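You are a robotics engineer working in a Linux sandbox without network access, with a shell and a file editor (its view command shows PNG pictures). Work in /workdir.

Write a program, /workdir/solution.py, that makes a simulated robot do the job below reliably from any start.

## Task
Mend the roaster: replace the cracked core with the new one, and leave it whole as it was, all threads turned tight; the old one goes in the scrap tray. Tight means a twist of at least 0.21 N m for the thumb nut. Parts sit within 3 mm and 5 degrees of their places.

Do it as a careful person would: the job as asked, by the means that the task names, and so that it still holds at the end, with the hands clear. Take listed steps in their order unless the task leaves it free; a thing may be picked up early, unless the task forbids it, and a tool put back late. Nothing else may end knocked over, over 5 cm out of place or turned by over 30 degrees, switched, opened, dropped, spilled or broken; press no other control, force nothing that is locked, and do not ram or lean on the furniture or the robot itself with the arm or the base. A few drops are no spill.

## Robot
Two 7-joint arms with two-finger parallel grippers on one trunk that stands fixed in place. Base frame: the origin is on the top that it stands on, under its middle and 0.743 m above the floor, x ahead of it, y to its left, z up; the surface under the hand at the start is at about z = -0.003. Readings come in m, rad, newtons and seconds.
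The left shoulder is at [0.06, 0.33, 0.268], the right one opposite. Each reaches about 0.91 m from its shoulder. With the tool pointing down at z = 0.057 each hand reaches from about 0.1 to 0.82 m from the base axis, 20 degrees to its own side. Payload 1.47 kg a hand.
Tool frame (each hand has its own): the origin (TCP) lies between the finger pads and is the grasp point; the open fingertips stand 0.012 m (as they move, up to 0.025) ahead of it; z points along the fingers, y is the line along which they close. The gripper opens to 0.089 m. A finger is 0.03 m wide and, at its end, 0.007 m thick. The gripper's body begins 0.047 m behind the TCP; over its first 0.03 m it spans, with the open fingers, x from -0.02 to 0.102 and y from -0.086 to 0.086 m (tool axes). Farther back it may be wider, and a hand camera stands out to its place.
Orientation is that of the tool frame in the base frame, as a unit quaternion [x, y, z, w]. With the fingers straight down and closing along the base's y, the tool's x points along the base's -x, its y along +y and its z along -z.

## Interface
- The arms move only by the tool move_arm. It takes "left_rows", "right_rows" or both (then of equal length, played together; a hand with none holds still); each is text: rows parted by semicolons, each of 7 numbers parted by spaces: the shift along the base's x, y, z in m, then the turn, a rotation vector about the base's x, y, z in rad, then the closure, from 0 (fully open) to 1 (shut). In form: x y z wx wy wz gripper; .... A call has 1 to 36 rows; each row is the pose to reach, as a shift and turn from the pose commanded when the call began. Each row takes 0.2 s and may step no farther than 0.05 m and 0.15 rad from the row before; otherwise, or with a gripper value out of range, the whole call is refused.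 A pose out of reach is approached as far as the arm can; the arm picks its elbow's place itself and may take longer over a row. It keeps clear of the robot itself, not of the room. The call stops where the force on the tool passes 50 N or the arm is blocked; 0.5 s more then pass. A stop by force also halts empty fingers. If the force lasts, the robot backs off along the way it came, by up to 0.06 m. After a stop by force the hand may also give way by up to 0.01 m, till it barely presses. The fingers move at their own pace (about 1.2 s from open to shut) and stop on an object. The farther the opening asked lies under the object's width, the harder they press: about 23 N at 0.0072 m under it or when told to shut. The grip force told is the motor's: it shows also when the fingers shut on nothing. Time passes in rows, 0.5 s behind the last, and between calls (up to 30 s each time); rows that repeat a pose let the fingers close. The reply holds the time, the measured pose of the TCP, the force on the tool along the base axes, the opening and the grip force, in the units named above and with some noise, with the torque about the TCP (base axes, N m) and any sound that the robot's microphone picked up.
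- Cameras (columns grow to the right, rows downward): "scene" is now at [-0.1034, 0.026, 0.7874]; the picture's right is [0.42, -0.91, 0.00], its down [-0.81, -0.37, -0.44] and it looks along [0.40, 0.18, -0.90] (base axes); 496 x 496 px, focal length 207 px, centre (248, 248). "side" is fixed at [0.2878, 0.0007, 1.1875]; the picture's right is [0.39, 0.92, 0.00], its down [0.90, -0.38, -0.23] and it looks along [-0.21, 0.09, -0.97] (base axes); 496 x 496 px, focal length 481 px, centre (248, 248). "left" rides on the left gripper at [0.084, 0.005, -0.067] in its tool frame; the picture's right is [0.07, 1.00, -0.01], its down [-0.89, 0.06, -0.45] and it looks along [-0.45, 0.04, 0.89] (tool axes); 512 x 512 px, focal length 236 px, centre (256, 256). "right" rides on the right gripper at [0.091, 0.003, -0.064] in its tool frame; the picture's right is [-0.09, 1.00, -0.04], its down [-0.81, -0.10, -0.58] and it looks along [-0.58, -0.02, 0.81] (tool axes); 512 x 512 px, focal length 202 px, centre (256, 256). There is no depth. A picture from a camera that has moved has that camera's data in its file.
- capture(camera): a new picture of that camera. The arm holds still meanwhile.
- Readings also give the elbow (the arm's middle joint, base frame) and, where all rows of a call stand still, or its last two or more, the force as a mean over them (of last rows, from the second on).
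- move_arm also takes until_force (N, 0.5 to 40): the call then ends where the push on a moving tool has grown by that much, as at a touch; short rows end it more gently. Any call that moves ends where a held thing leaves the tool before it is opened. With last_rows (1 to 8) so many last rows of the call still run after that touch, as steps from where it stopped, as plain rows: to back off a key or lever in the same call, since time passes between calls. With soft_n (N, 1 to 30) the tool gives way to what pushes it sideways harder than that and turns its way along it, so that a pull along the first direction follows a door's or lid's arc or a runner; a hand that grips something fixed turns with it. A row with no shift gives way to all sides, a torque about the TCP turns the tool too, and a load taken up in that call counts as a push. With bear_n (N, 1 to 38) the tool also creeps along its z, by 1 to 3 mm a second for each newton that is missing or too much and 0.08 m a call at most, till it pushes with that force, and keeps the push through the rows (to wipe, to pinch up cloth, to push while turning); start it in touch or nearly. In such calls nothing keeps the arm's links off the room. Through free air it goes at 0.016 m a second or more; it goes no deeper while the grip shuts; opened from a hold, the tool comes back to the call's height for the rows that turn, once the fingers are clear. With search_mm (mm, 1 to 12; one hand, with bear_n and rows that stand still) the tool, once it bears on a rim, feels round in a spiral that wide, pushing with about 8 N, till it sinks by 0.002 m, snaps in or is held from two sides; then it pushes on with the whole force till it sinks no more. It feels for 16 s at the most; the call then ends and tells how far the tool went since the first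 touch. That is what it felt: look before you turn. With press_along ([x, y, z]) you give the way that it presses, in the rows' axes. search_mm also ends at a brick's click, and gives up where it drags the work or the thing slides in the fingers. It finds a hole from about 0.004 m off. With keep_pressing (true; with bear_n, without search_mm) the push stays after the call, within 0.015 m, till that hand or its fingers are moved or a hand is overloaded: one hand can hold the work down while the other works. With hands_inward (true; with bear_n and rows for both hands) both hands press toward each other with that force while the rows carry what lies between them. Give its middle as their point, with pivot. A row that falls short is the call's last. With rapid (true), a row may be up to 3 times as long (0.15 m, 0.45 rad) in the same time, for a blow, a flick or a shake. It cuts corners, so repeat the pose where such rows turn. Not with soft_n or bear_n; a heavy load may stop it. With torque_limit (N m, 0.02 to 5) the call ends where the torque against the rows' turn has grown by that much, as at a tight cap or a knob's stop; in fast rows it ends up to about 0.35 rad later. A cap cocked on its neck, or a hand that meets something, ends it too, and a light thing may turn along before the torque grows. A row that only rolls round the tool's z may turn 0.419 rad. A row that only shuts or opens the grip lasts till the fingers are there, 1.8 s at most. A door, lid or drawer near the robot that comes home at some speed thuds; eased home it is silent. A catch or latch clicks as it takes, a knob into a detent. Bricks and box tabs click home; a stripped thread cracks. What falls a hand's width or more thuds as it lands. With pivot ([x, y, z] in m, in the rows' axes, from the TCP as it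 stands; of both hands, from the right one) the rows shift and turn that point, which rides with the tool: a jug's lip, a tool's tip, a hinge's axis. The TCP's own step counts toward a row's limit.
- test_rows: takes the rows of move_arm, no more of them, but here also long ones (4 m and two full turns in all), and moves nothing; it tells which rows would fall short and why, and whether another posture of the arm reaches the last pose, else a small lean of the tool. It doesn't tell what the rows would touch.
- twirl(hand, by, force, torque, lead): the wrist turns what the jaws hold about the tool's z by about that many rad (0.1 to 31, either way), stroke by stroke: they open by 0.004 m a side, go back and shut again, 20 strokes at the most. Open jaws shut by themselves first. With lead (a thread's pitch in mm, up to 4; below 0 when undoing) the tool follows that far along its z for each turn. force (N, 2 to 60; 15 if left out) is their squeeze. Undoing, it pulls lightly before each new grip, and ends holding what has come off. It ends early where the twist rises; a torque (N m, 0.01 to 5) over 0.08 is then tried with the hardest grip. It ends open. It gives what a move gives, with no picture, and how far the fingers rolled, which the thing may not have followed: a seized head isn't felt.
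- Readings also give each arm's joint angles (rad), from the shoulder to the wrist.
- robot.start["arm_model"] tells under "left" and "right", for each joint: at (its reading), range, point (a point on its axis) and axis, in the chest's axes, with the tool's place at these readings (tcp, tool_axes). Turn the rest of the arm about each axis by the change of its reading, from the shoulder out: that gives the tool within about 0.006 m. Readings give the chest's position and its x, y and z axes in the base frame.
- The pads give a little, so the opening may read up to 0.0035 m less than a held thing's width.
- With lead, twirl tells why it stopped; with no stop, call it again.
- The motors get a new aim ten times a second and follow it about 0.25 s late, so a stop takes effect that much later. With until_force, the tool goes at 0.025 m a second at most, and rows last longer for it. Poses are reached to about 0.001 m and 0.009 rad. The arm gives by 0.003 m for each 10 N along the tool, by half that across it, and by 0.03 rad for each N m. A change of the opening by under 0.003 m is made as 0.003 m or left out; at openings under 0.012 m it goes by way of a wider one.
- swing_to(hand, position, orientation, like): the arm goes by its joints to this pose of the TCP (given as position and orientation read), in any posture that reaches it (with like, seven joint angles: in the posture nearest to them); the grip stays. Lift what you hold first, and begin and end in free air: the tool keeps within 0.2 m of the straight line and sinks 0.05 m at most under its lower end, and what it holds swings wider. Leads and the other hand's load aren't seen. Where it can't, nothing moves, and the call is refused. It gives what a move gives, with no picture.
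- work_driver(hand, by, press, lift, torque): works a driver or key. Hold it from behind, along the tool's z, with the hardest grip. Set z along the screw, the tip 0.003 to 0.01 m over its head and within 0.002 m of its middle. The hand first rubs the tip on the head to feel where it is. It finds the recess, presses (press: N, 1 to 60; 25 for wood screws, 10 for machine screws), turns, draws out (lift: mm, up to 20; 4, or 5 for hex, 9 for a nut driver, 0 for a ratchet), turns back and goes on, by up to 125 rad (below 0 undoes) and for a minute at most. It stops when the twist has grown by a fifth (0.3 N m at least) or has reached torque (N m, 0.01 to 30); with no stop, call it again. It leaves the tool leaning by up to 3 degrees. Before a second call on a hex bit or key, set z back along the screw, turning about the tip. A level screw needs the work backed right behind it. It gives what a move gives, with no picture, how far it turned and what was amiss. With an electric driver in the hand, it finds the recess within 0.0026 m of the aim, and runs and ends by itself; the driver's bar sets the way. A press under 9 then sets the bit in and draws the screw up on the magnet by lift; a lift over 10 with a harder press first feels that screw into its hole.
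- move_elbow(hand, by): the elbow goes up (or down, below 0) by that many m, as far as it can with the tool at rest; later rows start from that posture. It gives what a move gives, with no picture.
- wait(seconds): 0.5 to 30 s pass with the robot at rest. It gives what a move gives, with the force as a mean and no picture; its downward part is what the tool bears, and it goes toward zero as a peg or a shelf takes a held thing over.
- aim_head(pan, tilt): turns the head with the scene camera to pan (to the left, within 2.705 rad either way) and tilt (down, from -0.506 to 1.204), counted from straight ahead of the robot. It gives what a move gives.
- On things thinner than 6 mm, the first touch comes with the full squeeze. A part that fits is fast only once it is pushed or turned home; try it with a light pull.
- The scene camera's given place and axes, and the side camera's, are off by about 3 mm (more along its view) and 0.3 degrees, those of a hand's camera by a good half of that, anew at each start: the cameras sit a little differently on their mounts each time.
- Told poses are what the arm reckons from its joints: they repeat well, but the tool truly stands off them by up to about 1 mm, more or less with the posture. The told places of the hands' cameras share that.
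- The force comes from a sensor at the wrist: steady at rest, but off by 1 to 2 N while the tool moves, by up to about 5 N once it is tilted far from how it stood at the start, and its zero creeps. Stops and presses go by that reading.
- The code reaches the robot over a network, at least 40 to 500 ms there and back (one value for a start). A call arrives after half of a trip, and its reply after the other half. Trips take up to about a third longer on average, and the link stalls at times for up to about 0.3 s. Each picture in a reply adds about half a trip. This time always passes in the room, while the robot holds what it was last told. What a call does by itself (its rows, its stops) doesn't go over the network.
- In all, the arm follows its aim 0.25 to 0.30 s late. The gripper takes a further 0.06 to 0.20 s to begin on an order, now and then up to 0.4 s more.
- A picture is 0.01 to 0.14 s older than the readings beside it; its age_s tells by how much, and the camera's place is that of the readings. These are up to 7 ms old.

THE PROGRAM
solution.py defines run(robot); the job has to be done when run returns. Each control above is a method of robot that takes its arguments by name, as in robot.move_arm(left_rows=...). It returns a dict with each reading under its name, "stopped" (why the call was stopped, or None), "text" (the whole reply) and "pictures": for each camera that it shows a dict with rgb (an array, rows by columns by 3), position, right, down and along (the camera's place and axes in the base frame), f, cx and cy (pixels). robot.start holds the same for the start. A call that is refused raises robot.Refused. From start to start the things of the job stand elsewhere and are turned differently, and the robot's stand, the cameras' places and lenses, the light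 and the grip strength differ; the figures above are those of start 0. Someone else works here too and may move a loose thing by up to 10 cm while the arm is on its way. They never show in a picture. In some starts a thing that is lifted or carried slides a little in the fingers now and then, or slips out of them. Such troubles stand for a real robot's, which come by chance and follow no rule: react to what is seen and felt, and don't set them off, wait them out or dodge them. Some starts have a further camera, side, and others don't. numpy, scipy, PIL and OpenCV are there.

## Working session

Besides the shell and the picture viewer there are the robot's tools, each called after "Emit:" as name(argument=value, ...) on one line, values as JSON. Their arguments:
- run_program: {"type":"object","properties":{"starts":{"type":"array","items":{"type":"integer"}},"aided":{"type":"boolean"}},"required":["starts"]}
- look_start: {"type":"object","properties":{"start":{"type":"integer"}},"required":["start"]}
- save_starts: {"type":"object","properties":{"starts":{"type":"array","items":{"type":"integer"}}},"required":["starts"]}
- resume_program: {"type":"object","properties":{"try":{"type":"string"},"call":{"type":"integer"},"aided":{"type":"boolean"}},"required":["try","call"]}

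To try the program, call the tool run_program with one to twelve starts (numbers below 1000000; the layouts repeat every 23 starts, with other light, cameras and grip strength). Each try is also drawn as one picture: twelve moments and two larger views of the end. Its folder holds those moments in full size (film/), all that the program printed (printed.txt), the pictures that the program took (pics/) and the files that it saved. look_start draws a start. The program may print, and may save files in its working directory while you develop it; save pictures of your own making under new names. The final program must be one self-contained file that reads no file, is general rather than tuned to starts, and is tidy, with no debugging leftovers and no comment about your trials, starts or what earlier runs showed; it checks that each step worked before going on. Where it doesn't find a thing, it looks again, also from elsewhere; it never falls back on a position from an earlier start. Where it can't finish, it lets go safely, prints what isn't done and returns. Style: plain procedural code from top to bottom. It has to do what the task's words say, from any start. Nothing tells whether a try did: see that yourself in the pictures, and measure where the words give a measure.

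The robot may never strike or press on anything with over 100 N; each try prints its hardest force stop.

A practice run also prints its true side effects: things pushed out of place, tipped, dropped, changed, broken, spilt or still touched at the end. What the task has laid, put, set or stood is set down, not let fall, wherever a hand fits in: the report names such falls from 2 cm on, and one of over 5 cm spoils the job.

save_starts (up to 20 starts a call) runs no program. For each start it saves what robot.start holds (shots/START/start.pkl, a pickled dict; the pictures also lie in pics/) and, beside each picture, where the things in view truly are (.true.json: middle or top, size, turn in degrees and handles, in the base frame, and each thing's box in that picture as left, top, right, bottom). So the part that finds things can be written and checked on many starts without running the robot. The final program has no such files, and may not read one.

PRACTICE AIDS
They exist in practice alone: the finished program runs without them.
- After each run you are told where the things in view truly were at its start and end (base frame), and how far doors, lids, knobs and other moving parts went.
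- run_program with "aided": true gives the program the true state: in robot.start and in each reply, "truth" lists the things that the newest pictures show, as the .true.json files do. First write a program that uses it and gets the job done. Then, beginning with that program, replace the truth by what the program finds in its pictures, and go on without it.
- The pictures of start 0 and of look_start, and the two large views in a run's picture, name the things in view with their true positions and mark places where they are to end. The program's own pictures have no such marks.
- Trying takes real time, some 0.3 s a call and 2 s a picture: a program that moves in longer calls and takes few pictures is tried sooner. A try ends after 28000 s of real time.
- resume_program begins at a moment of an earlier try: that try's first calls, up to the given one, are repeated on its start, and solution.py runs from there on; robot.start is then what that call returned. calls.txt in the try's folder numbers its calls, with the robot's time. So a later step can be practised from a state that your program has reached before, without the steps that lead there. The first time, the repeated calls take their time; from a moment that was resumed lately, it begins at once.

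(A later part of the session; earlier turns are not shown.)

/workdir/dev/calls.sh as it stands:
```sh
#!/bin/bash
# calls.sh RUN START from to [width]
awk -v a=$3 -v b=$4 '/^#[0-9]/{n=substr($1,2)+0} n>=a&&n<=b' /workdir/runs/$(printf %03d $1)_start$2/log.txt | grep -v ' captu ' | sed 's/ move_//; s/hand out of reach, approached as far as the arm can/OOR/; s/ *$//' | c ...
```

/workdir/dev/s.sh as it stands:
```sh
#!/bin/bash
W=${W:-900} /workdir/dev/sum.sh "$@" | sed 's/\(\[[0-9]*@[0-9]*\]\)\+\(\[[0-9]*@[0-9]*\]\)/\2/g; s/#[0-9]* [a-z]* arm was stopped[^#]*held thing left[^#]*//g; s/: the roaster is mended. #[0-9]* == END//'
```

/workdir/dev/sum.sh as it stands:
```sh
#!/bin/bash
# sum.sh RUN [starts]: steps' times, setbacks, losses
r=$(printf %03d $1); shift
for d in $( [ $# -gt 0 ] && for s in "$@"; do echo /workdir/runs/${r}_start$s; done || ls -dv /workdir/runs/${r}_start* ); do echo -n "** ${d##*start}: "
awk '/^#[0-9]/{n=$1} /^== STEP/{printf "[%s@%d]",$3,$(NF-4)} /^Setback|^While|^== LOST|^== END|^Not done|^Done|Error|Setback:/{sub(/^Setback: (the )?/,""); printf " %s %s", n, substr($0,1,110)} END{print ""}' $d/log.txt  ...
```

```bash
cd /workdir && ls runs/062_start130 runs/062_start129; W=3000 dev/s.sh 62 | grep -E "130|129" | cut -c1-3000; tail -5 runs/062_start130/log.txt | cut -c1-200
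```

```text
runs/062_start129:
c002.pkl
c009.pkl
c011.pkl
c012.pkl
c017.pkl
c019.pkl
c025.pkl
c027.pkl
c031.pkl
c033.pkl
c038.pkl
c043.pkl
c048.pkl
c053.pkl
c060.pkl
c068.pkl
c075.pkl
c078.pkl
c080.pkl
c086.pkl
c088.pkl
c092.pkl
c094.pkl
c099.pkl
c104.pkl
c109.pkl
c113.pkl
c115.pkl
c121.pkl
c123.pkl
c131.pkl
c138.pkl
c142.pkl
c144.pkl
c154.pkl
c161.pkl
c167.pkl
c169.pkl
c179.pkl
c186.pkl
c190.pkl
c192.pkl
c200.pkl
c207.pkl
c213.pkl
c215.pkl
c217.pkl
c219.pkl
c221.pkl
c223.pkl
c230.pkl
c237.pkl
c242.pkl
c244.pkl
c253.pkl
c256.pkl
c264.pkl
c266.pkl
c268.pkl
c276.pkl
c279.pkl
c287.pkl
c292.pkl
c294.pkl
c303.pkl
c306.pkl
c314.pkl
c320.pkl
c322.pkl
c331.pkl
c333.pkl
c340.pkl
c342.pkl
c346.pkl
c348.pkl
c356.pkl
c358.pkl
c368.pkl
c370.pkl
c372.pkl
c374.pkl
c377.pkl
c379.pkl
c386.pkl
c397.pkl
c399.pkl
c401.pkl
c403.pkl
c407.pkl
c409.pkl
c417.pkl
c421.pkl
c424.pkl
c435.pkl
c437.pkl
c439.pkl
c441.pkl
c444.pkl
c446.pkl
c453.pkl
c455.pkl
c458.pkl
c473.pkl
c478.pkl
c483.pkl
c488.pkl
c493.pkl
c498.pkl
c503.pkl
c507.pkl
c510.pkl
c512.pkl
c519.pkl
c522.pkl
c536.pkl
c538.pkl
c544.pkl
c549.pkl
c554.pkl
c559.pkl
c564.pkl
c568.pkl
c570.pkl
c574.pkl
c576.pkl
c578.pkl
c585.pkl
c595.pkl
c600.pkl
c606.pkl
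c611.pkl
c613.pkl
c615.pkl
c622.pkl
c636.pkl
c638.pkl
c640.pkl
c647.pkl
c674.pkl
c676.pkl
c678.pkl
c698.pkl
c705.pkl
c707.pkl
c715.pkl
c718.pkl
c726.pkl
c729.pkl
c731.pkl
c738.pkl
c740.pkl
calls.txt
film
film.png
log.txt
pics
printed.txt
solution.py
step00.pkl
step01.pkl
step02.pkl
step03.pkl
step04.pkl
step05.pkl
step06.pkl
step07.pkl
step08.pkl
step09.pkl
step10.pkl
step11.pkl
step12.pkl
step13.pkl
step14.pkl
step15.pkl

runs/062_start130:
c002.pkl
c009.pkl
c011.pkl
c012.pkl
c015.pkl
c017.pkl
c023.pkl
c025.pkl
c029.pkl
c031.pkl
c038.pkl
c043.pkl
c047.pkl
c049.pkl
c054.pkl
c059.pkl
c064.pkl
c069.pkl
c074.pkl
c078.pkl
c080.pkl
c085.pkl
c090.pkl
c095.pkl
c100.pkl
c105.pkl
c110.pkl
c117.pkl
c124.pkl
c131.pkl
c139.pkl
c146.pkl
c152.pkl
c154.pkl
c161.pkl
c166.pkl
c171.pkl
c176.pkl
c181.pkl
c186.pkl
c193.pkl
c205.pkl
c207.pkl
c210.pkl
c212.pkl
c216.pkl
c218.pkl
c229.pkl
c231.pkl
c234.pkl
c236.pkl
c241.pkl
c243.pkl
c253.pkl
c264.pkl
c266.pkl
c268.pkl
c270.pkl
c276.pkl
c278.pkl
c284.pkl
c286.pkl
c301.pkl
c303.pkl
c305.pkl
c307.pkl
c311.pkl
c313.pkl
c322.pkl
c324.pkl
c333.pkl
c344.pkl
c346.pkl
c352.pkl
c354.pkl
c358.pkl
c360.pkl
c368.pkl
c370.pkl
c379.pkl
c394.pkl
c396.pkl
c398.pkl
c400.pkl
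c409.pkl
c411.pkl
c415.pkl
c417.pkl
c430.pkl
c437.pkl
c444.pkl
c446.pkl
c454.pkl
c461.pkl
c466.pkl
c468.pkl
c481.pkl
c483.pkl
c490.pkl
c493.pkl
c495.pkl
c503.pkl
c510.pkl
c513.pkl
c515.pkl
c517.pkl
c519.pkl
c526.pkl
c533.pkl
c540.pkl
c542.pkl
c550.pkl
c553.pkl
c561.pkl
c564.pkl
c566.pkl
c574.pkl
c577.pkl
c585.pkl
c593.pkl
c595.pkl
c604.pkl
c607.pkl
c615.pkl
c619.pkl
c621.pkl
c629.pkl
c632.pkl
c645.pkl
c647.pkl
c654.pkl
c659.pkl
c664.pkl
c669.pkl
c674.pkl
c679.pkl
c683.pkl
c685.pkl
c691.pkl
c696.pkl
c701.pkl
c706.pkl
c711.pkl
c716.pkl
c721.pkl
c725.pkl
c727.pkl
c731.pkl
c735.pkl
c737.pkl
c744.pkl
c747.pkl
c762.pkl
c767.pkl
c771.pkl
c774.pkl
c780.pkl
c785.pkl
c790.pkl
c795.pkl
c799.pkl
c801.pkl
c803.pkl
c809.pkl
c811.pkl
c816.pkl
c829.pkl
c834.pkl
c837.pkl
c839.pkl
c846.pkl
c851.pkl
c856.pkl
c872.pkl
c874.pkl
c876.pkl
c883.pkl
c910.pkl
c912.pkl
c914.pkl
c933.pkl
c938.pkl
c940.pkl
c949.pkl
c952.pkl
c961.pkl
c964.pkl
c966.pkl
c969.pkl
c971.pkl
calls.txt
film
film.png
log.txt
pics
printed.txt
solution.py
step00.pkl
step01.pkl
step02.pkl
step03.pkl
step04.pkl
step05.pkl
step06.pkl
step07.pkl
step08.pkl
step09.pkl
step10.pkl
step11.pkl
step12.pkl
step13.pkl
step14.pkl
step15.pkl
** 128: [15@1241] #721 Done t 1307.0
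** 129: [9@549] #327 == LOST first nut [0.064,-0.116,0.088] [] #351 fingers did not close on the first nut. #362 first nut has left the right hand. #362 == LOST first nut [0.171,-0.018,0.021] [] #393 == LOST first nut [0.265,0.125,-0.002] [] #431 == LOST first nut [0.29,0.196,-0.002] [][15@1157] #742 Done t 1226.0
** 130: [1@193] #200 == LOST second nut [-0.008,-0.119,0.317] [] #222 == LOST second nut [-0.046,-0.134,0.014] [] #260 == LOST second nut [0.403,0.015,-0.008] [] #291 == LOST second nut [0.403,0.014,0.08] [] #340 == LOST second nut [0.401,0.014,-0.008] [] #386 == LOST second nut [0.415,0.015,-0.008] [][15@1351] #973 Done t 1400.0
   find cracked core True [0.1464,-0.548,-0.0023] 
#972 1399.0 move_ l [0.2868,0.1494,0.3724] y2.20 F[-0.7,-0.5,-0.3] Mz-0.01 g0.038/0   
#973 1400.0 move_ r [0.2124,-0.573,0.3513] y-2.75 F[0.2,0.5,-0.1] Mz0.0 g0.0884/0   
Done: the roaster is mended.
== END t 1400.0
```

```bash
cd /workdir && cat src/80_job.py src/70_nuts.py
```

```text
# ----------------------------------------------------------------- the job

# The parts go back in the leaflet's order. One nut alone would tip the yoke, so
# the nuts are brought home by turns.
STEPS = [("first nut", "aside"), ("second nut", "aside"), ("lid", "aside"), ("yoke", "aside"),
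         ("jacket", "aside"), ("cracked core", "tray"), ("new core", "seated"), ("jacket", "seated"),
         ("yoke", "seated"), ("first nut", "seated"), ("second nut", "seated"), ("second nut", "snug"),
         ("first nut", "tight"), ("second nut", "tight"), ("first nut", "tight"), ("lid", "seated")]
WORDS = {"aside": "take the {} off", "tray": "put the {} in the scrap tray",
         "seated": "fit the {}", "snug": "run the {} home", "tight": "tighten the {}"}


def begin(robot):
    """Take in what the robot tells about itself."""
    for store in (STATE, ARMS, THINGS, SHAPES):
        store.clear()
    STATE.update({"robot": robot, "table": -0.005, "scale": 1.02, "dice": np.random.default_rng(0),
                  "clutter": np.ones(GRID.shape[:2], np.float32), "last seen": {}, "threads": {},
                  "tight": set()})
    for hand in SIDE:
        model = robot.start["arm_model"][hand]
        ARMS[hand] = {"shoulder": np.add(robot.start["chest position"], model["point"][0]),
                      "range": np.transpose(model["range"]), "closure": 0.0, "errand": None,
                      "mount": np.zeros(3), "mounts": [], "dead ends": [], "trail": []}
    take_in(robot.start)
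    for hand, arm in ARMS.items():
        note_aim(hand, arm["position"], arm["tool"])
        arm["eye"] = (robot.start["pictures"][hand]["position"] - arm["position"]) @ arm["tool"]


def advance(name, goal):
    """Do the next thing that a part needs on the way to its goal; True once it is there."""
    if name not in THINGS:
        seek(name, lambda views: spot_part(name, views), nearness(STATE["last seen"][name][0]))
        return False
    where, place = THINGS[name]["where"], "seated" if goal in TWISTS else goal
    if where in ARMS:
        return deliver(name, place) and place == goal
    if where == "seated" and goal in TWISTS:
        return tighten(name, goal)
    pick(name, place)
    return False


def persist(attempt, *arguments):
    """Repeat an attempt until it tells of success, drawing back after each setback.

    A picture or a plan with nothing in it to reckon with counts as a setback, too.
    """
    setbacks = 0
    for arm in ARMS.values():
        arm["dead ends"].clear()
    for count in range(30):
        try:
            if attempt(*arguments):
                return True
            if count >= 7:
                give_up_plan()
        except (Setback, ValueError, cv2.error) as setback:
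            print(f"Setback: {setback}.")
            setbacks += 4 if "nowhere" in str(setback) else 1
            give_up_plan()
            for hand, arm in ARMS.items():
                withdraw(hand)
                if arm["errand"] == "seated" and "route" not in str(setback):
                    arm["errand"] = "midway"
            if setbacks >= 8:
                break
    return False


def do_step(number):
    """Bring one part to its goal; the cracked core enters the model once it is laid bare."""
    name, goal = STEPS[number]
    if name == "cracked core":
        set_pose(name, seat_of(name), np.eye(3), "seated")
        persist(recheck_tray)
    return persist(advance, name, goal)


def inspect(faults):
    """Look the finished work over, and note the parts that are not in their places."""
    faults.clear()
    views = look_over(on_part("base", UP * 0.17), 0.28)
    if not views:
        raise Setback("no hand gets over the roaster")
    if not recheck_roaster(views):
        return False
    faults += [name for name in ("yoke", "lid", "first nut", "second nut")
               if name not in THINGS or not sits_right(name, views)]
    views = look_over(STATE["tray"], 0.28)
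    if not (views and find(["cracked core"], views, places_round(STATE["tray"], 0.12, 0.003))):
        raise Setback("the cracked core is nowhere to be seen")
    round_core = inside(THINGS["cracked core"]["blocks"], 0.02)
    if max(tray_cells(view)[round_core].mean() for view in views) < 0.08:
        faults.append("cracked core")
    return True


def stand_back(hand):
    """Set down what a hand still holds, and lift it well clear of the work."""
    for name in parts_that_are(hand):
        ARMS[hand]["errand"] = "aside"
        persist(advance, name, "aside")
    arm = ARMS[hand]
    way = [(arm["position"] + UP * height, arm["tool"]) for height in (0.0, 0.07)]
    if still_clear({"hand": hand, "way": way, "outfit": outfit_of(hand), "skip": (), "room": 0.01}):
        move(hand, *way[1])
    return True


def work():
    """Go through the steps; gives what is left undone."""
    for number, (name, goal) in enumerate(STEPS):
        if not (do_step(number) or goal in TWISTS and name in parts_that_are("seated")):
            return [WORDS[goal].format(name) for name, goal in STEPS[number:]]
    undone = [f"tighten the {name}" for name in PARTS if "nut" in name and name not in STATE["tight"]]
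    faults = []
    if not persist(inspect, faults):
        undone.append("look the work over")
    return undone + [f"put the {name} in its place" for name in faults]


def run(robot):
    """Do the job, stand back, and tell how it went."""
    begin(robot)
    undone = work() if persist(survey, robot) else ["all of it, since its things were not found"]
    for hand in ARMS:
        persist(stand_back, hand)
    print("Not done: " + "; ".join(undone) + "." if undone else "Done: the roaster is mended.")


# -------------------------------------------------------------- thumb nuts

LEAD = 0.001 / (2 * np.pi)  # m for each rad
THREAD_START = 0.0066       # about how far above its seat a nut takes to the thread
GIVE = 0.00025              # m that the hand gives way for each N beyond the first
EASING = 2 * FACET          # rad back from snug that let the yoke lie level
TWISTS = {"snug": (0.17, 0.17), "tight": (0.24, 0.33)}  # N m: the least that counts, and the aim


def turn_rows(name, plan, angle, shift):
    """Rows that carry the hand round a nut's axis."""
    arm, upright = ARMS[plan["hand"]], plan["hold"][1][2, 2] < -0.999
    count = int(abs(angle) / (0.41 if upright else 0.14)) + 1
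    spoke = (arm["position"] - pose_of(name)[0]) * (not upright)
    return [[*(about(UP * angle * share) @ spoke - spoke + shift * share),
             0.0, 0.0, angle * share, arm["closure"]] for share in np.arange(1, count + 1) / count]


def side_push(hand):
    """The level force with which a gripped nut pushes the hand."""
    return at_height(ARMS[hand]["force"] - ARMS[hand]["idle force"], 0.0)


def turn_nut(name, plan, angle, press=0.0, **options):
    """Turn a gripped nut along its thread; gives how far the hand went, and whether it was stopped.

    The hand gives way to a push from the side, which would drag the roaster.
    """
    hand, push = plan["hand"], side_push(plan["hand"])
    before, rolled = bearing(ARMS[hand]["tool"][:, 0]), ARMS[hand]["joints"][6]
    shift = UP * (LEAD * angle - press) + GIVE * (push - push / max(np.linalg.norm(push), 1.0))
    reply = play(hand, turn_rows(name, plan, angle, shift), **options)
    if not grips(hand):
        raise Setback(f"the fingers have slipped off the {name}")
    rolled = SIDE[hand] * (ARMS[hand]["joints"][6] - rolled)
    turned = rolled + wrapped(bearing(ARMS[hand]["tool"][:, 0]) - before - rolled)
    place, axes = pose_of(name)
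    set_pose(name, place + UP * LEAD * turned, about(UP * turned) @ axes)
    return turned, bool(reply["stopped"])


def keep_posture(plan):
    """Bring the elbow back where it has wandered from its planned place, with the tool at rest."""
    hand = plan["hand"]
    arm = ARMS[hand]
    planned = solve_joints(hand, plan["sweep"][0], arm["aim"], arm["aimed tool"], 8)[0][0]
    elbows = chain(hand, [planned, arm["joints"]])[1][:, 4]
    if np.linalg.norm(elbows[0] - elbows[1]) > 0.025:
        change = planned - arm["joints"]
        nearer = arm["joints"] + change * min(1.0, 0.15 / np.abs(change).max())
        swing_along(hand, solve_joints(hand, nearer, arm["aim"], arm["aimed tool"], 4)[0])


def recheck_nut(name, views):
    """Correct the place of a nut on its rod, and the roaster's where that has gone along."""
    close = level_spread([name], 0.0006, lift=0.001 if views[1:] else 0.0003)
    if (fit([name], views, close, least=0.75) < 0.75
            and fit([name], views, level_spread([name], 0.002, lift=0.001), least=0.6) < 0.45
            and shown(name, views) > 0.6):
        raise Setback(f"the {name} is no longer between the fingers")
    if apart(pose_of(name)[0], seat_of(name)) > 0.0025:
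        shift_model(seated_but(name), at_height(pose_of(name)[0] - seat_of(name), 0.0))


def grip_anew(name, plan, turned):
    """Open, go back by what has been turned since the stroke's beginning, and shut again.

    After a stroke that ran off-centre, the nut is looked at from both of its ends.
    """
    hand = plan["hand"]
    off_centre = np.linalg.norm(side_push(hand)) > 2.5 and np.cos(turned) < 0.9

    def miss():
        return hand_pose(plan["hold"], pose_of(name)[0], plan["axes"])[0] - ARMS[hand]["aim"]

    move(hand, gap=ARMS[hand]["gap"] + 0.009)
    views = [look(hand)] if off_centre else []
    play(hand, turn_rows(name, plan, -turned, miss() - turn_rows(name, plan, -turned, 0.0)[-1][:3]))
    keep_posture(plan)
    set_pose(name, pose_of(name)[0], plan["axes"])
    recheck_nut(name, views + [look(hand)])
    if np.linalg.norm(miss()) > 0.0006:
        move(hand, ARMS[hand]["aim"] + miss())
    close_on(name, hand)


def comes_away(hand):
    """Whether a gripped nut follows a light pull."""
    height = ARMS[hand]["position"][2]
    pull = height + 0.0025 - ARMS[hand]["aim"][2]
    rise(hand, pull, rest=2)
    if ARMS[hand]["force"][2] > -2.0 and ARMS[hand]["position"][2] > height + 0.0012:
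        return True
    rise(hand, -0.0025)
    return False


def unscrew(name, plan):
    """Turn a gripped nut until it is off its thread, and note how far it turned while still on it."""
    hand, total = plan["hand"], 0.0
    for _ in range(int(90 / plan["stroke"])):
        turned, _ = turn_nut(name, plan, plan["stroke"])
        place, axes = pose_of(name)
        start = ARMS[hand]["position"]
        if height_of(name) > THREAD_START - 0.0016 and comes_away(hand):
            set_pose(name, place + ARMS[hand]["position"] - start, axes)
            STATE["threads"].setdefault(name, total)
            return
        total += turned
        grip_anew(name, plan, turned)
    raise Setback(f"the {name} does not come off")


def start_thread(name, plan):
    """Press a nut on its rod and turn it until a light pull no longer lifts it; gives the turn."""
    hand, total = plan["hand"], 0.0
    height = pose_of(name)[0][2]
    for _ in range(int(-22 / plan["stroke"])):
        turned, _ = turn_nut(name, plan, plan["stroke"], 0.0007, torque_limit=0.2)
        total -= turned
        if total > 4 and comes_away(hand):
            lower(hand, 0.005)
            set_pose(name, at_height(pose_of(name)[0], height), pose_of(name)[1])
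            total = 0.0
        grip_anew(name, plan, turned)
        if total > 4:
            return total
    raise Setback(f"the {name} does not take to its thread")


def run_down(name, plan):
    """Run a nut from the start of its thread to just above the yoke."""
    set_pose(name, *pose_of(name), "seated")
    left = np.clip(STATE["threads"].get(name, 0.0) - 4, 28, 37) - start_thread(name, plan)
    stops = 0
    while left > 1 and stops < 3:
        turned, stopped = turn_nut(name, plan, max(plan["stroke"], -left), torque_limit=0.2)
        left, stops = left + turned, (stops + 1) * stopped
        grip_anew(name, plan, turned)


def twist_on(name, hand):
    """The twist with which the fingers tighten a nut, about its own axis."""
    arm = ARMS[hand]
    lever = arm["position"] - pose_of(name)[0]
    return (arm["moment"] - arm["idle moment"] + np.cross(lever, arm["force"] - arm["idle force"]))[2]


def nip_up(name, plan, aim):
    """Turn a nut on in small steps till the twist reaches an aim; gives the turn and the twists felt."""
    turned, twists = 0.0, np.zeros(0)
    while turned > max(plan["stroke"], -1.1):
        turned += turn_nut(name, plan, -0.05)[0]
        twists = np.r_[twists, twist_on(name, plan["hand"])]
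        if np.sum(twists >= aim) > 1 or len(twists) > 5 and twists.max() < 0.12:
            break
    return turned, twists


def ease_back(name, plan, turned):
    """Undo a snug nut a little, so that the yoke lies level again."""
    stroke = min(EASING, -plan["stroke"])
    plan = {**plan, "axes": about(-UP * stroke) @ plan["axes"]}
    turned += stroke
    for _ in range(round(EASING / stroke)):
        grip_anew(name, plan, turned)
        turned = turn_nut(name, plan, stroke)[0]


def tighten(name, goal):
    """Turn a nut that is on its thread tight; or till it bears on the yoke, and a little back."""
    plan = choose_hold(name, ["seated"], [-1])
    if not plan:
        raise Setback(f"no hand can get at the {name}")
    hand, (least, aim), felt = plan["hand"], TWISTS[goal], np.zeros(2)
    if not reach_for(name, plan):
        return False
    close_on(name, hand)
    stiff = name in STATE["tight"]
    for _ in range(6 + int(-40 / plan["stroke"])):
        if stiff:
            turned, twists = nip_up(name, plan, aim)
            felt, stiff = np.sort(np.r_[felt, twists]), twists.max() > 0.18
        else:
            turned, stiff = turn_nut(name, plan, plan["stroke"], torque_limit=0.16)
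            stiff = stiff or height_of(name) < -0.0005
        if felt[-2] >= least or np.sum(felt > 0.16) > 30:
            break
        grip_anew(name, plan, turned)
    if felt[-2] >= least and goal == "snug":
        ease_back(name, plan, turned)
    set_pose(name, *pose_of(name), hand)
    let_go(name, "seated")
    if not (sits_right(name, [look(hand)]) and felt[-2] >= least):
        raise Setback(f"the {name} does not come {goal} on the yoke")
    if goal == "tight":
        STATE["tight"].add(name)
    return True
```

```bash
cd /workdir && dev/calls.sh 62 129 320 470 150 | head -170
```

```text
   fit first nut loose 0.91 d[-0.4,-0.1,-0.]
#321 564.0 l [0.0644,-0.1163,0.0532] y-0.78 F[-0.3,-0.5,-1.] Mz0.01 g0.0384/0
   fit first nut loose 0.89 d[-0.,0.2,-0.5]
#323 565.5 l [0.0645,-0.1162,0.0534] y-0.78 F[0.1,-0.6,-0.8] Mz0.0 g0.0384/0
#324 567.7 l [0.0641,-0.1152,0.0253] y-0.78 F[0.,-0.7,-0.9] Mz0.0 g0.0384/0 until=3.0
#325 569.1 l [0.0641,-0.1152,0.0253] y-0.78 F[0.3,-0.7,-0.8] Mz0.0 g0.0276/25
#326 570.4 l [0.0639,-0.1158,0.0315] y-0.78 F[-0.3,-0.5,-1.8] Mz-0.01 g0.0276/25  until=9.0
#327 572.6 l [0.0639,-0.1153,0.1159] y-0.78 F[0.1,-0.4,-1.5] Mz0.0 g0.0/9   stopped in row 5 (left hand): the held thing left the tool; the commanded 
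Setback: the left arm was stopped in row 5 (left hand): the held thing left the tool; the commanded pose is now the measured one.
== LOST first nut [0.064,-0.116,0.088] []
#328 574.0 l [0.0639,-0.1153,0.1158] y-0.78 F[0.3,-0.5,-1.3] Mz0.0 g0.014/0
  plan left None room 0.025
#329 578.0 swing l [0.1195,-0.0749,0.2696] y-3.14 F[-0.1,-0.6,-1.1] Mz0.0 g0.014/0 q[1.37,-0.23,0.04,2.16,0.01,1.21,-1.73] dq0.06
#330 580.0 l [0.1195,-0.0746,0.2694] y-3.14 F[0.1,-0.7,-1.1] Mz-0.01 g0.0884/0
#332 582.1 l [0.1202,-0.1753,0.2693] y-3.14 F[-0.2,-0.4,-1.3] Mz-0.01 g0.0884/0
  plan right None room 0.004
#334 585.9 swing l cpu2.3 [0.1203,-0.1752,0.3094] y-3.14 F[0.2,-0.4,-1.3] Mz-0.01 g0.0884/0 q[1.36,0.1,0.09,1.69,-0.01,1.35,-1.68] dq0.01
#335 588.3 swing l [0.4751,0.0486,0.3345] y-2.24 F[0.2,-0.7,-0.9] Mz0.0 g0.0884/0 q[1.04,0.09,-0.47,1.64,0.04,1.42,-1.68] dq0.08
#336 591.2 swing r [-0.0903,-0.1566,0.4035] y-0.11 F[0.,-0.4,-0.1] Mz-0.01 g0.0444/0 q[1.23,-0.99,0.46,2.14,0.4,1.91,1.75] dq0.04
#337 592.7 swing r [0.0907,-0.0357,0.4006] y-0.43 F[-0.1,-0.4,0.1] Mz0.0 g0.0444/0 q[1.28,-0.58,0.12,2.06,0.07,1.66,1.82] dq0.05
#338 597.0 swing r [0.1724,0.0127,0.0841] y2.36 F[0.2,-0.4,0.] Mz0.0 g0.0444/0 q[0.83,-0.11,0.43,2.62,0.08,0.63,-1.16] dq0.05
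#339 598.8 r [0.1724,0.0128,0.0843] y2.35 F[0.2,-0.4,0.] Mz0.0 g0.0888/0
#341 600.5 r [0.1287,-0.0263,0.0863] y2.37 F[-2.1,7.7,-0.2] Mz0.29 g0.0888/0
   find first nut False
   fallen first nut None
#343 606.9 r cpu4.2 [0.1286,-0.0267,0.0862] y2.37 F[-2.6,7.3,-0.4] Mz0.24 g0.038/0
  plan right loose room 0.014 lean 2.72 stroke 0.0 [0.17,-0.018,0.015]
#344 608.7 swing r [0.1662,-0.0056,0.1586] y1.86 F[0.,1.,-0.2] Mz-0.02 g0.038/0 q[0.83,-0.05,0.55,2.28,-0.18,1.28,-0.41] dq0.02
#345 609.8 swing r [0.1659,-0.0058,0.1181] y1.87 F[0.,1.,-0.1] Mz-0.02 g0.038/0 q[0.83,0.03,0.55,2.33,-0.23,1.18,-0.36] dq0.02
   fit first nut loose 0.71 d[-0.2,0.6,-0.1]
#347 611.5 r [0.1662,-0.0053,0.0805] y1.87 F[0.1,1.,-0.2] Mz-0.02 g0.038/0
   fit first nut loose 0.71 d[-0.3,0.3,0.6]
#349 613.0 r [0.1652,-0.0051,0.0811] y1.86 F[-0.1,1.1,-0.2] Mz-0.01 g0.038/0
#350 616.6 r [0.1654,-0.0052,0.029] y1.86 F[0.,1.2,-0.1] Mz-0.02 g0.038/0 until=3.0
#351 618.4 r [0.1651,-0.0008,0.036] y1.86 F[-1.5,1.9,7.8] Mz-0.05 g0.0/19
Setback: the fingers did not close on the first nut.
#352 620.4 r [0.1651,-0.0008,0.0358] y1.86 F[0.,1.1,-0.2] Mz-0.02 g0.014/0
#353 622.6 r [0.1658,-0.0052,0.0599] y1.86 F[0.1,1.2,-0.5] Mz-0.04 g0.014/0 until=9.0
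#354 624.4 r [0.1657,-0.0052,0.0596] y1.86 F[0.,1.1,-0.4] Mz-0.03 g0.038/0
  plan right loose room 0.014 lean 2.72 stroke 0.0 [0.17,-0.017,0.016]
#355 626.6 swing r [0.166,-0.0052,0.1188] y1.87 F[0.,1.2,-0.2] Mz-0.02 g0.038/0 q[1.9,0.03,-0.53,2.33,-0.19,1.17,-0.39] dq0.11
   fit first nut loose 0.68 d[0.7,-2.5,0.6]
#357 628.1 r [0.1667,-0.0072,0.0818] y1.87 F[-0.2,1.1,-0.2] Mz-0.01 g0.038/0
   fit first nut loose 0.69 d[0.2,-0.6,-0.6]
#359 629.6 r [0.1671,-0.008,0.0809] y1.87 F[-0.2,1.5,0.] Mz-0.02 g0.038/0
#360 633.1 r [0.1669,-0.0081,0.0289] y1.87 F[-0.1,1.1,0.] Mz-0.01 g0.038/0 until=3.0
#361 634.7 r [0.1668,-0.0065,0.0303] y1.87 F[-0.5,1.3,1.7] Mz-0.03 g0.0264/25
#362 636.1 r [0.1664,-0.0047,0.0354] y1.87 F[-0.6,2.3,7.5] Mz-0.03 g0.0/19  until=9.0 TOUCH
Setback: the first nut has left the right hand.
== LOST first nut [0.171,-0.018,0.021] []
#363 638.1 r [0.1665,-0.0049,0.0356] y1.87 F[-0.,1.2,-0.1] Mz-0.02 g0.014/0
#364 640.3 r [0.1664,-0.0075,0.0618] y1.87 F[0.,1.2,-0.5] Mz-0.03 g0.014/0 until=9.0
  plan right None room 0.025
#365 642.6 swing r [0.2309,-0.0349,0.3102] y0.78 F[-0.1,-0.3,-0.1] Mz0.0 g0.014/0 q[1.68,-0.55,-0.49,2.25,-0.25,1.4,0.52] dq0.01
#366 643.7 swing r [0.2312,-0.034,0.2699] y0.78 F[0.2,-0.2,0.] Mz-0.01 g0.014/0 q[1.61,-0.52,-0.46,2.35,-0.24,1.27,0.48] dq0.06
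#367 645.7 r [0.231,-0.034,0.2697] y0.78 F[0.2,-0.2,0.2] Mz-0.01 g0.0888/0
#369 648.3 r [0.1612,0.0366,0.27] y0.78 F[0.3,-0.3,-0.1] Mz-0.01 g0.0888/0
  plan right None room 0.004
#371 652.8 swing r [0.183,0.0093,0.0846] y2.36 F[0.1,-0.3,-0.1] Mz0.0 g0.0888/0 q[1.45,-0.1,-0.23,2.62,-0.04,0.62,-1.11] dq0.03
#373 654.5 r [0.1405,-0.0277,0.0878] y2.36 F[-3.4,11.3,2.3] Mz0.05 g0.0888/0
   find first nut False
   fallen first nut None
#375 661.0 r cpu4.3 [0.14,-0.0282,0.087] y2.36 F[-3.3,10.2,1.4] Mz0.11 g0.038/0
  plan right loose room 0.012 lean 2.72 stroke 0.0 [0.172,-0.024,0.016]
#376 663.5 swing r [0.1647,-0.0138,0.1186] y2.19 F[0.2,0.8,-0.3] Mz-0.04 g0.038/0 q[0.29,-0.13,1.13,2.44,-0.2,1.07,-0.67] dq0.03
   fit first nut loose 0.72 d[-0.1,-0.1,-0.1]
#378 664.9 r [0.1653,-0.0139,0.0812] y2.19 F[0.2,1.3,-0.1] Mz-0.05 g0.0384/0
   fit first nut loose 0.74 d[0.1,-0.2,-0.2]
#380 666.5 r [0.1652,-0.0145,0.0808] y2.18 F[0.,0.5,-0.1] Mz-0.03 g0.0384/0
#381 670.1 r [0.1652,-0.0143,0.0284] y2.19 F[0.4,0.9,-0.4] Mz-0.05 g0.038/0 until=3.0
#382 671.5 r [0.1653,-0.0144,0.0285] y2.19 F[0.3,0.8,-0.2] Mz-0.04 g0.0272/25
#383 672.6 r [0.1647,-0.0146,0.0344] y2.19 F[0.4,1.,-1.1] Mz-0.06 g0.0272/25  until=9.0
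#384 674.4 r [0.1647,-0.0146,0.1191] y2.19 F[0.2,0.7,-0.8] Mz-0.04 g0.0272/25
  plan right midway room 0.023 lean 1.05 stroke 0.0 [0.28,0.125,-0.002]
#385 678.8 swing r [0.2539,0.1245,0.1162] y0.00 F[0.,-0.4,-0.7] Mz-0.01 g0.0272/25 q[0.37,0.33,0.84,2.09,-0.32,0.85,1.4] dq0.03
   fit second nut loose 0.93 d[0.,0.,0.]
   fit first nut right 0.63 d[-0.,-0.2,-0.1]
   fit first nut right 0.64 d[0.1,-0.3,-0.1]
   fit first nut right 0.66 d[-0.1,-0.,-0.1]
   fit first nut right 0.63 d[0.2,-0.3,1.1]
   fit first nut right 0.63 d[-0.,-0.,-0.]
   fit first nut right 0.63 d[-0.6,-0.4,-1.5]
   fit first nut right 0.66 d[-0.1,-0.,-0.1]
   fit first nut right 0.43 d[4.,-0.2,1.4]
   fit first nut right 0.42 d[0.1,0.,0.1]
   fit first nut right 0.52 d[1.1,-0.4,0.4]
   fit first nut right 0.52 d[-0.,-0.,0.]
   fit first nut right 0.50 d[0.6,-0.3,2.9]
   fit first nut right 0.46 d[0.,-0.,0.1]
   fit first nut right 0.46 d[3.6,-0.3,-1.7]
   fit first nut right 0.49 d[0.1,-0.,0.3]
#387 682.4 r [0.2535,0.1247,0.1171] y-0.00 F[0.5,-0.4,-0.1] Mz0.06 g0.0272/25
#388 686.9 r [0.2533,0.1247,0.0317] y0.00 F[0.3,-0.4,-0.2] Mz0.05 g0.0272/25  until=3.0
#389 688.9 r [0.2533,0.1248,0.0265] y0.00 F[0.1,-0.5,0.3] Mz0.09 g0.0272/25  until=3.0 TOUCH
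#390 690.2 r [0.2534,0.1248,0.0263] y0.00 F[0.2,-0.4,0.3] Mz0.07 g0.0268/25  until=3.0 TOUCH
#391 691.4 r [0.2534,0.1248,0.0262] y0.00 F[0.2,-0.5,0.4] Mz0.07 g0.038/0
#392 693.8 r [0.2527,0.1253,0.0911] y0.00 F[0.5,-0.6,0.4] Mz0.09 g0.038/0
#393 696.3 r [0.2536,0.1254,0.1162] y0.00 F[0.2,0.,0.] Mz-0.01 g0.038/0
== LOST first nut [0.265,0.125,-0.002] []
  plan right None room 0.025
#394 698.6 swing l [0.474,0.1513,0.482] y-2.02 F[0.,-0.8,-1.1] Mz-0.01 g0.0888/0 q[1.26,0.08,-0.92,1.24,0.07,1.85,-1.66] dq0.03
#395 701.0 swing r [0.2149,0.0956,0.2698] y-1.57 F[0.3,0.,-0.4] Mz0.0 g0.038/0 q[0.44,-0.11,0.75,2.01,0.08,1.22,2.72] dq0.07
#396 702.7 r [0.2146,0.095,0.2695] y-1.57 F[0.4,-0.1,-0.] Mz-0.01 g0.0884/0
#398 704.6 r [0.3145,0.0957,0.2701] y-1.57 F[0.3,0.1,-0.1] Mz0.0 g0.0884/0
  plan right None room 0.025
#400 707.4 swing r [0.2369,0.1406,0.0848] y-1.18 F[0.1,-0.3,-0.1] Mz-0.01 g0.0884/0 q[0.53,0.4,0.71,2.08,-0.36,0.79,2.64] dq0.01
#402 709.0 r [0.2921,0.164,0.0845] y-1.18 F[0.3,-0.1,-0.1] Mz-0.01 g0.0884/0
   find first nut False
   fallen first nut None
#404 718.7 r cpu7.6 [0.2918,0.1636,0.0844] y-1.18 F[0.3,-0.3,-0.1] Mz-0.01 g0.038/0
  plan right loose room 0.025 lean 1.16 stroke 0.0 [0.265,0.125,0.013]
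#405 721.8 swing r [0.2884,0.126,0.1603] y0.03 F[0.,0.2,0.2] Mz0.0 g0.038/0 q[1.23,0.4,-0.31,1.72,0.46,1.33,0.72] dq0.05
#406 722.9 swing r [0.289,0.1268,0.1205] y0.03 F[-0.1,0.1,0.5] Mz0.0 g0.038/0 q[1.21,0.46,-0.29,1.76,0.48,1.25,0.68] dq0.06
   fit first nut loose 0.77 d[0.7,-0.2,0.8]
#408 724.5 r [0.2891,0.1254,0.083] y0.02 F[0.1,0.,0.2] Mz-0.01 g0.038/0
   fit first nut loose 0.74 d[0.5,0.3,0.4]
#410 726.1 r [0.2901,0.1254,0.0835] y0.00 F[0.,0.,0.3] Mz-0.01 g0.038/0
#411 729.6 r [0.2899,0.1253,0.0312] y0.00 F[-0.2,0.,0.5] Mz0.0 g0.038/0 until=3.0
#412 731.2 r [0.29,0.1252,0.0312] y0.00 F[0.,0.,0.5] Mz0.0 g0.0268/25
#413 732.4 r [0.2904,0.126,0.0367] y0.00 F[-0.1,0.,-0.5] Mz-0.01 g0.0268/25  until=9.0
#414 734.2 r [0.2896,0.1254,0.1209] y0.00 F[-0.1,0.,-0.8] Mz0.0 g0.0268/25
  plan right midway room 0.022 lean 1.16 stroke -0.0 [0.29,0.195,-0.002]
#415 739.4 swing r cpu2.2 [0.2727,0.1954,0.2424] y-0.00 F[0.3,-0.2,-0.8] Mz0.0 g0.0268/25 q[0.26,0.7,1.3,1.55,-0.67,1.41,1.61] dq0.06
#416 740.6 swing r [0.273,0.1954,0.1119] y-0.00 F[0.5,-0.2,-1.] Mz-0.01 g0.0268/25 q[0.25,0.91,1.24,1.73,-0.92,1.21,1.74] dq0.02
   fit first nut right 0.58 d[-0.1,0.1,-1.1]
   fit first nut right 0.63 d[-1.7,0.2,-2.9]
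   fit first nut right 0.62 d[-0.2,0.,-0.2]
   fit first nut right 0.69 d[-0.2,-0.,0.6]
   fit first nut right 0.67 d[0.,0.,-0.1]
   fit first nut right 0.62 d[1.2,-0.2,-1.9]
   fit first nut right 0.62 d[0.1,-0.,0.]
   fit first nut right 0.62 d[0.2,-0.2,0.8]
   fit first nut right 0.61 d[0.1,-0.,0.]
   fit first nut right 0.60 d[0.6,-0.4,-6.4]
   fit first nut right 0.55 d[0.1,0.,0.3]
   fit first nut right 0.66 d[-2.,-0.2,1.7]
   fit first nut right 0.64 d[0.1,0.,0.1]
   fit first nut right 0.41 d[1.3,0.1,-7.3]
   fit first nut right 0.39 d[-0.1,0.,-0.1]
  plan right midway room 0.021 lean 0.96 stroke -0.0 [0.22,0.085,-0.002]
#418 743.4 swing r [0.2726,0.1954,0.1926] y-0.00 F[0.4,-0.4,-0.9] Mz-0.01 g0.0268/24 q[0.22,0.84,1.36,1.63,-0.84,1.37,1.7] dq0.02
#419 745.4 swing r [0.1789,0.1946,0.0758] y-0.65 F[0.4,-0.2,-0.9] Mz-0.01 g0.0268/25 q[0.9,0.47,0.49,1.94,-0.3,0.8,2.21] dq0.00
#420 747.3 swing r [0.2194,0.1001,0.1142] y-1.57 F[0.,-0.2,-0.7] Mz-0.01 g0.0268/24 q[1.51,0.13,-0.3,2.25,0.05,0.77,2.74] dq0.05
   fit second nut loose 0.92 d[0.,0.,0.]
   fit first nut right 0.59 d[0.3,0.,1.]
   fit first nut right 0.61 d[0.5,0.1,1.2]
   fit first nut right 0.59 d[-0.,-0.1,0.3]
   fit first nut right 0.49 d[0.2,1.7,-1.4]
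   fit first nut right 0.52 d[0.,0.1,-0.2]
   fit first nut right 0.74 d[0.2,2.4,-3.2]
   fit first nut right 0.75 d[0.,0.2,-0.2]
   fit first nut right 0.59 d[0.4,1.2,2.5]
   fit first nut right 0.59 d[0.1,-0.1,0.2]
   fit first nut right 0.75 d[0.2,1.3,-5.7]
   fit first nut right 0.76 d[0.1,-0.,-0.1]
   fit first nut right 0.64 d[0.2,1.5,-1.3]
   fit first nut right 0.65 d[0.,0.1,-0.]
   fit first nut right 0.63 d[0.3,0.6,-7.]
   fit first nut right 0.69 d[0.,0.,-0.2]
  plan right midway room 0.022 lean 1.19 stroke -0.0 [0.29,0.195,-0.002]
#422 750.8 swing l [0.439,0.1545,0.5253] y-2.02 F[-0.2,-1.3,-1.2] Mz-0.01 g0.0884/0 q[1.54,0.08,-1.21,1.11,0.09,2.,-1.66] dq0.07
#423 753.4 swing r [0.2706,0.195,0.114] y0.00 F[0.2,-0.4,-1.] Mz0.0 g0.0268/24 q[0.83,0.47,0.41,1.79,-0.23,0.92,1.33] dq0.01
   fit first nut right 0.64 d[0.1,0.1,-0.8]
   fit first nut right 0.68 d[0.4,0.1,-1.7]
   fit first nut right 0.68 d[0.,0.,-0.1]
   fit first nut right 0.59 d[2.1,-0.1,4.]
   fit first nut right 0.65 d[0.2,-0.,0.2]
   fit first nut right 0.63 d[3.5,-0.1,-1.7]
   fit first nut right 0.64 d[0.4,0.,0.3]
   fit first nut right 0.55 d[-2.5,-0.,-0.7]
```

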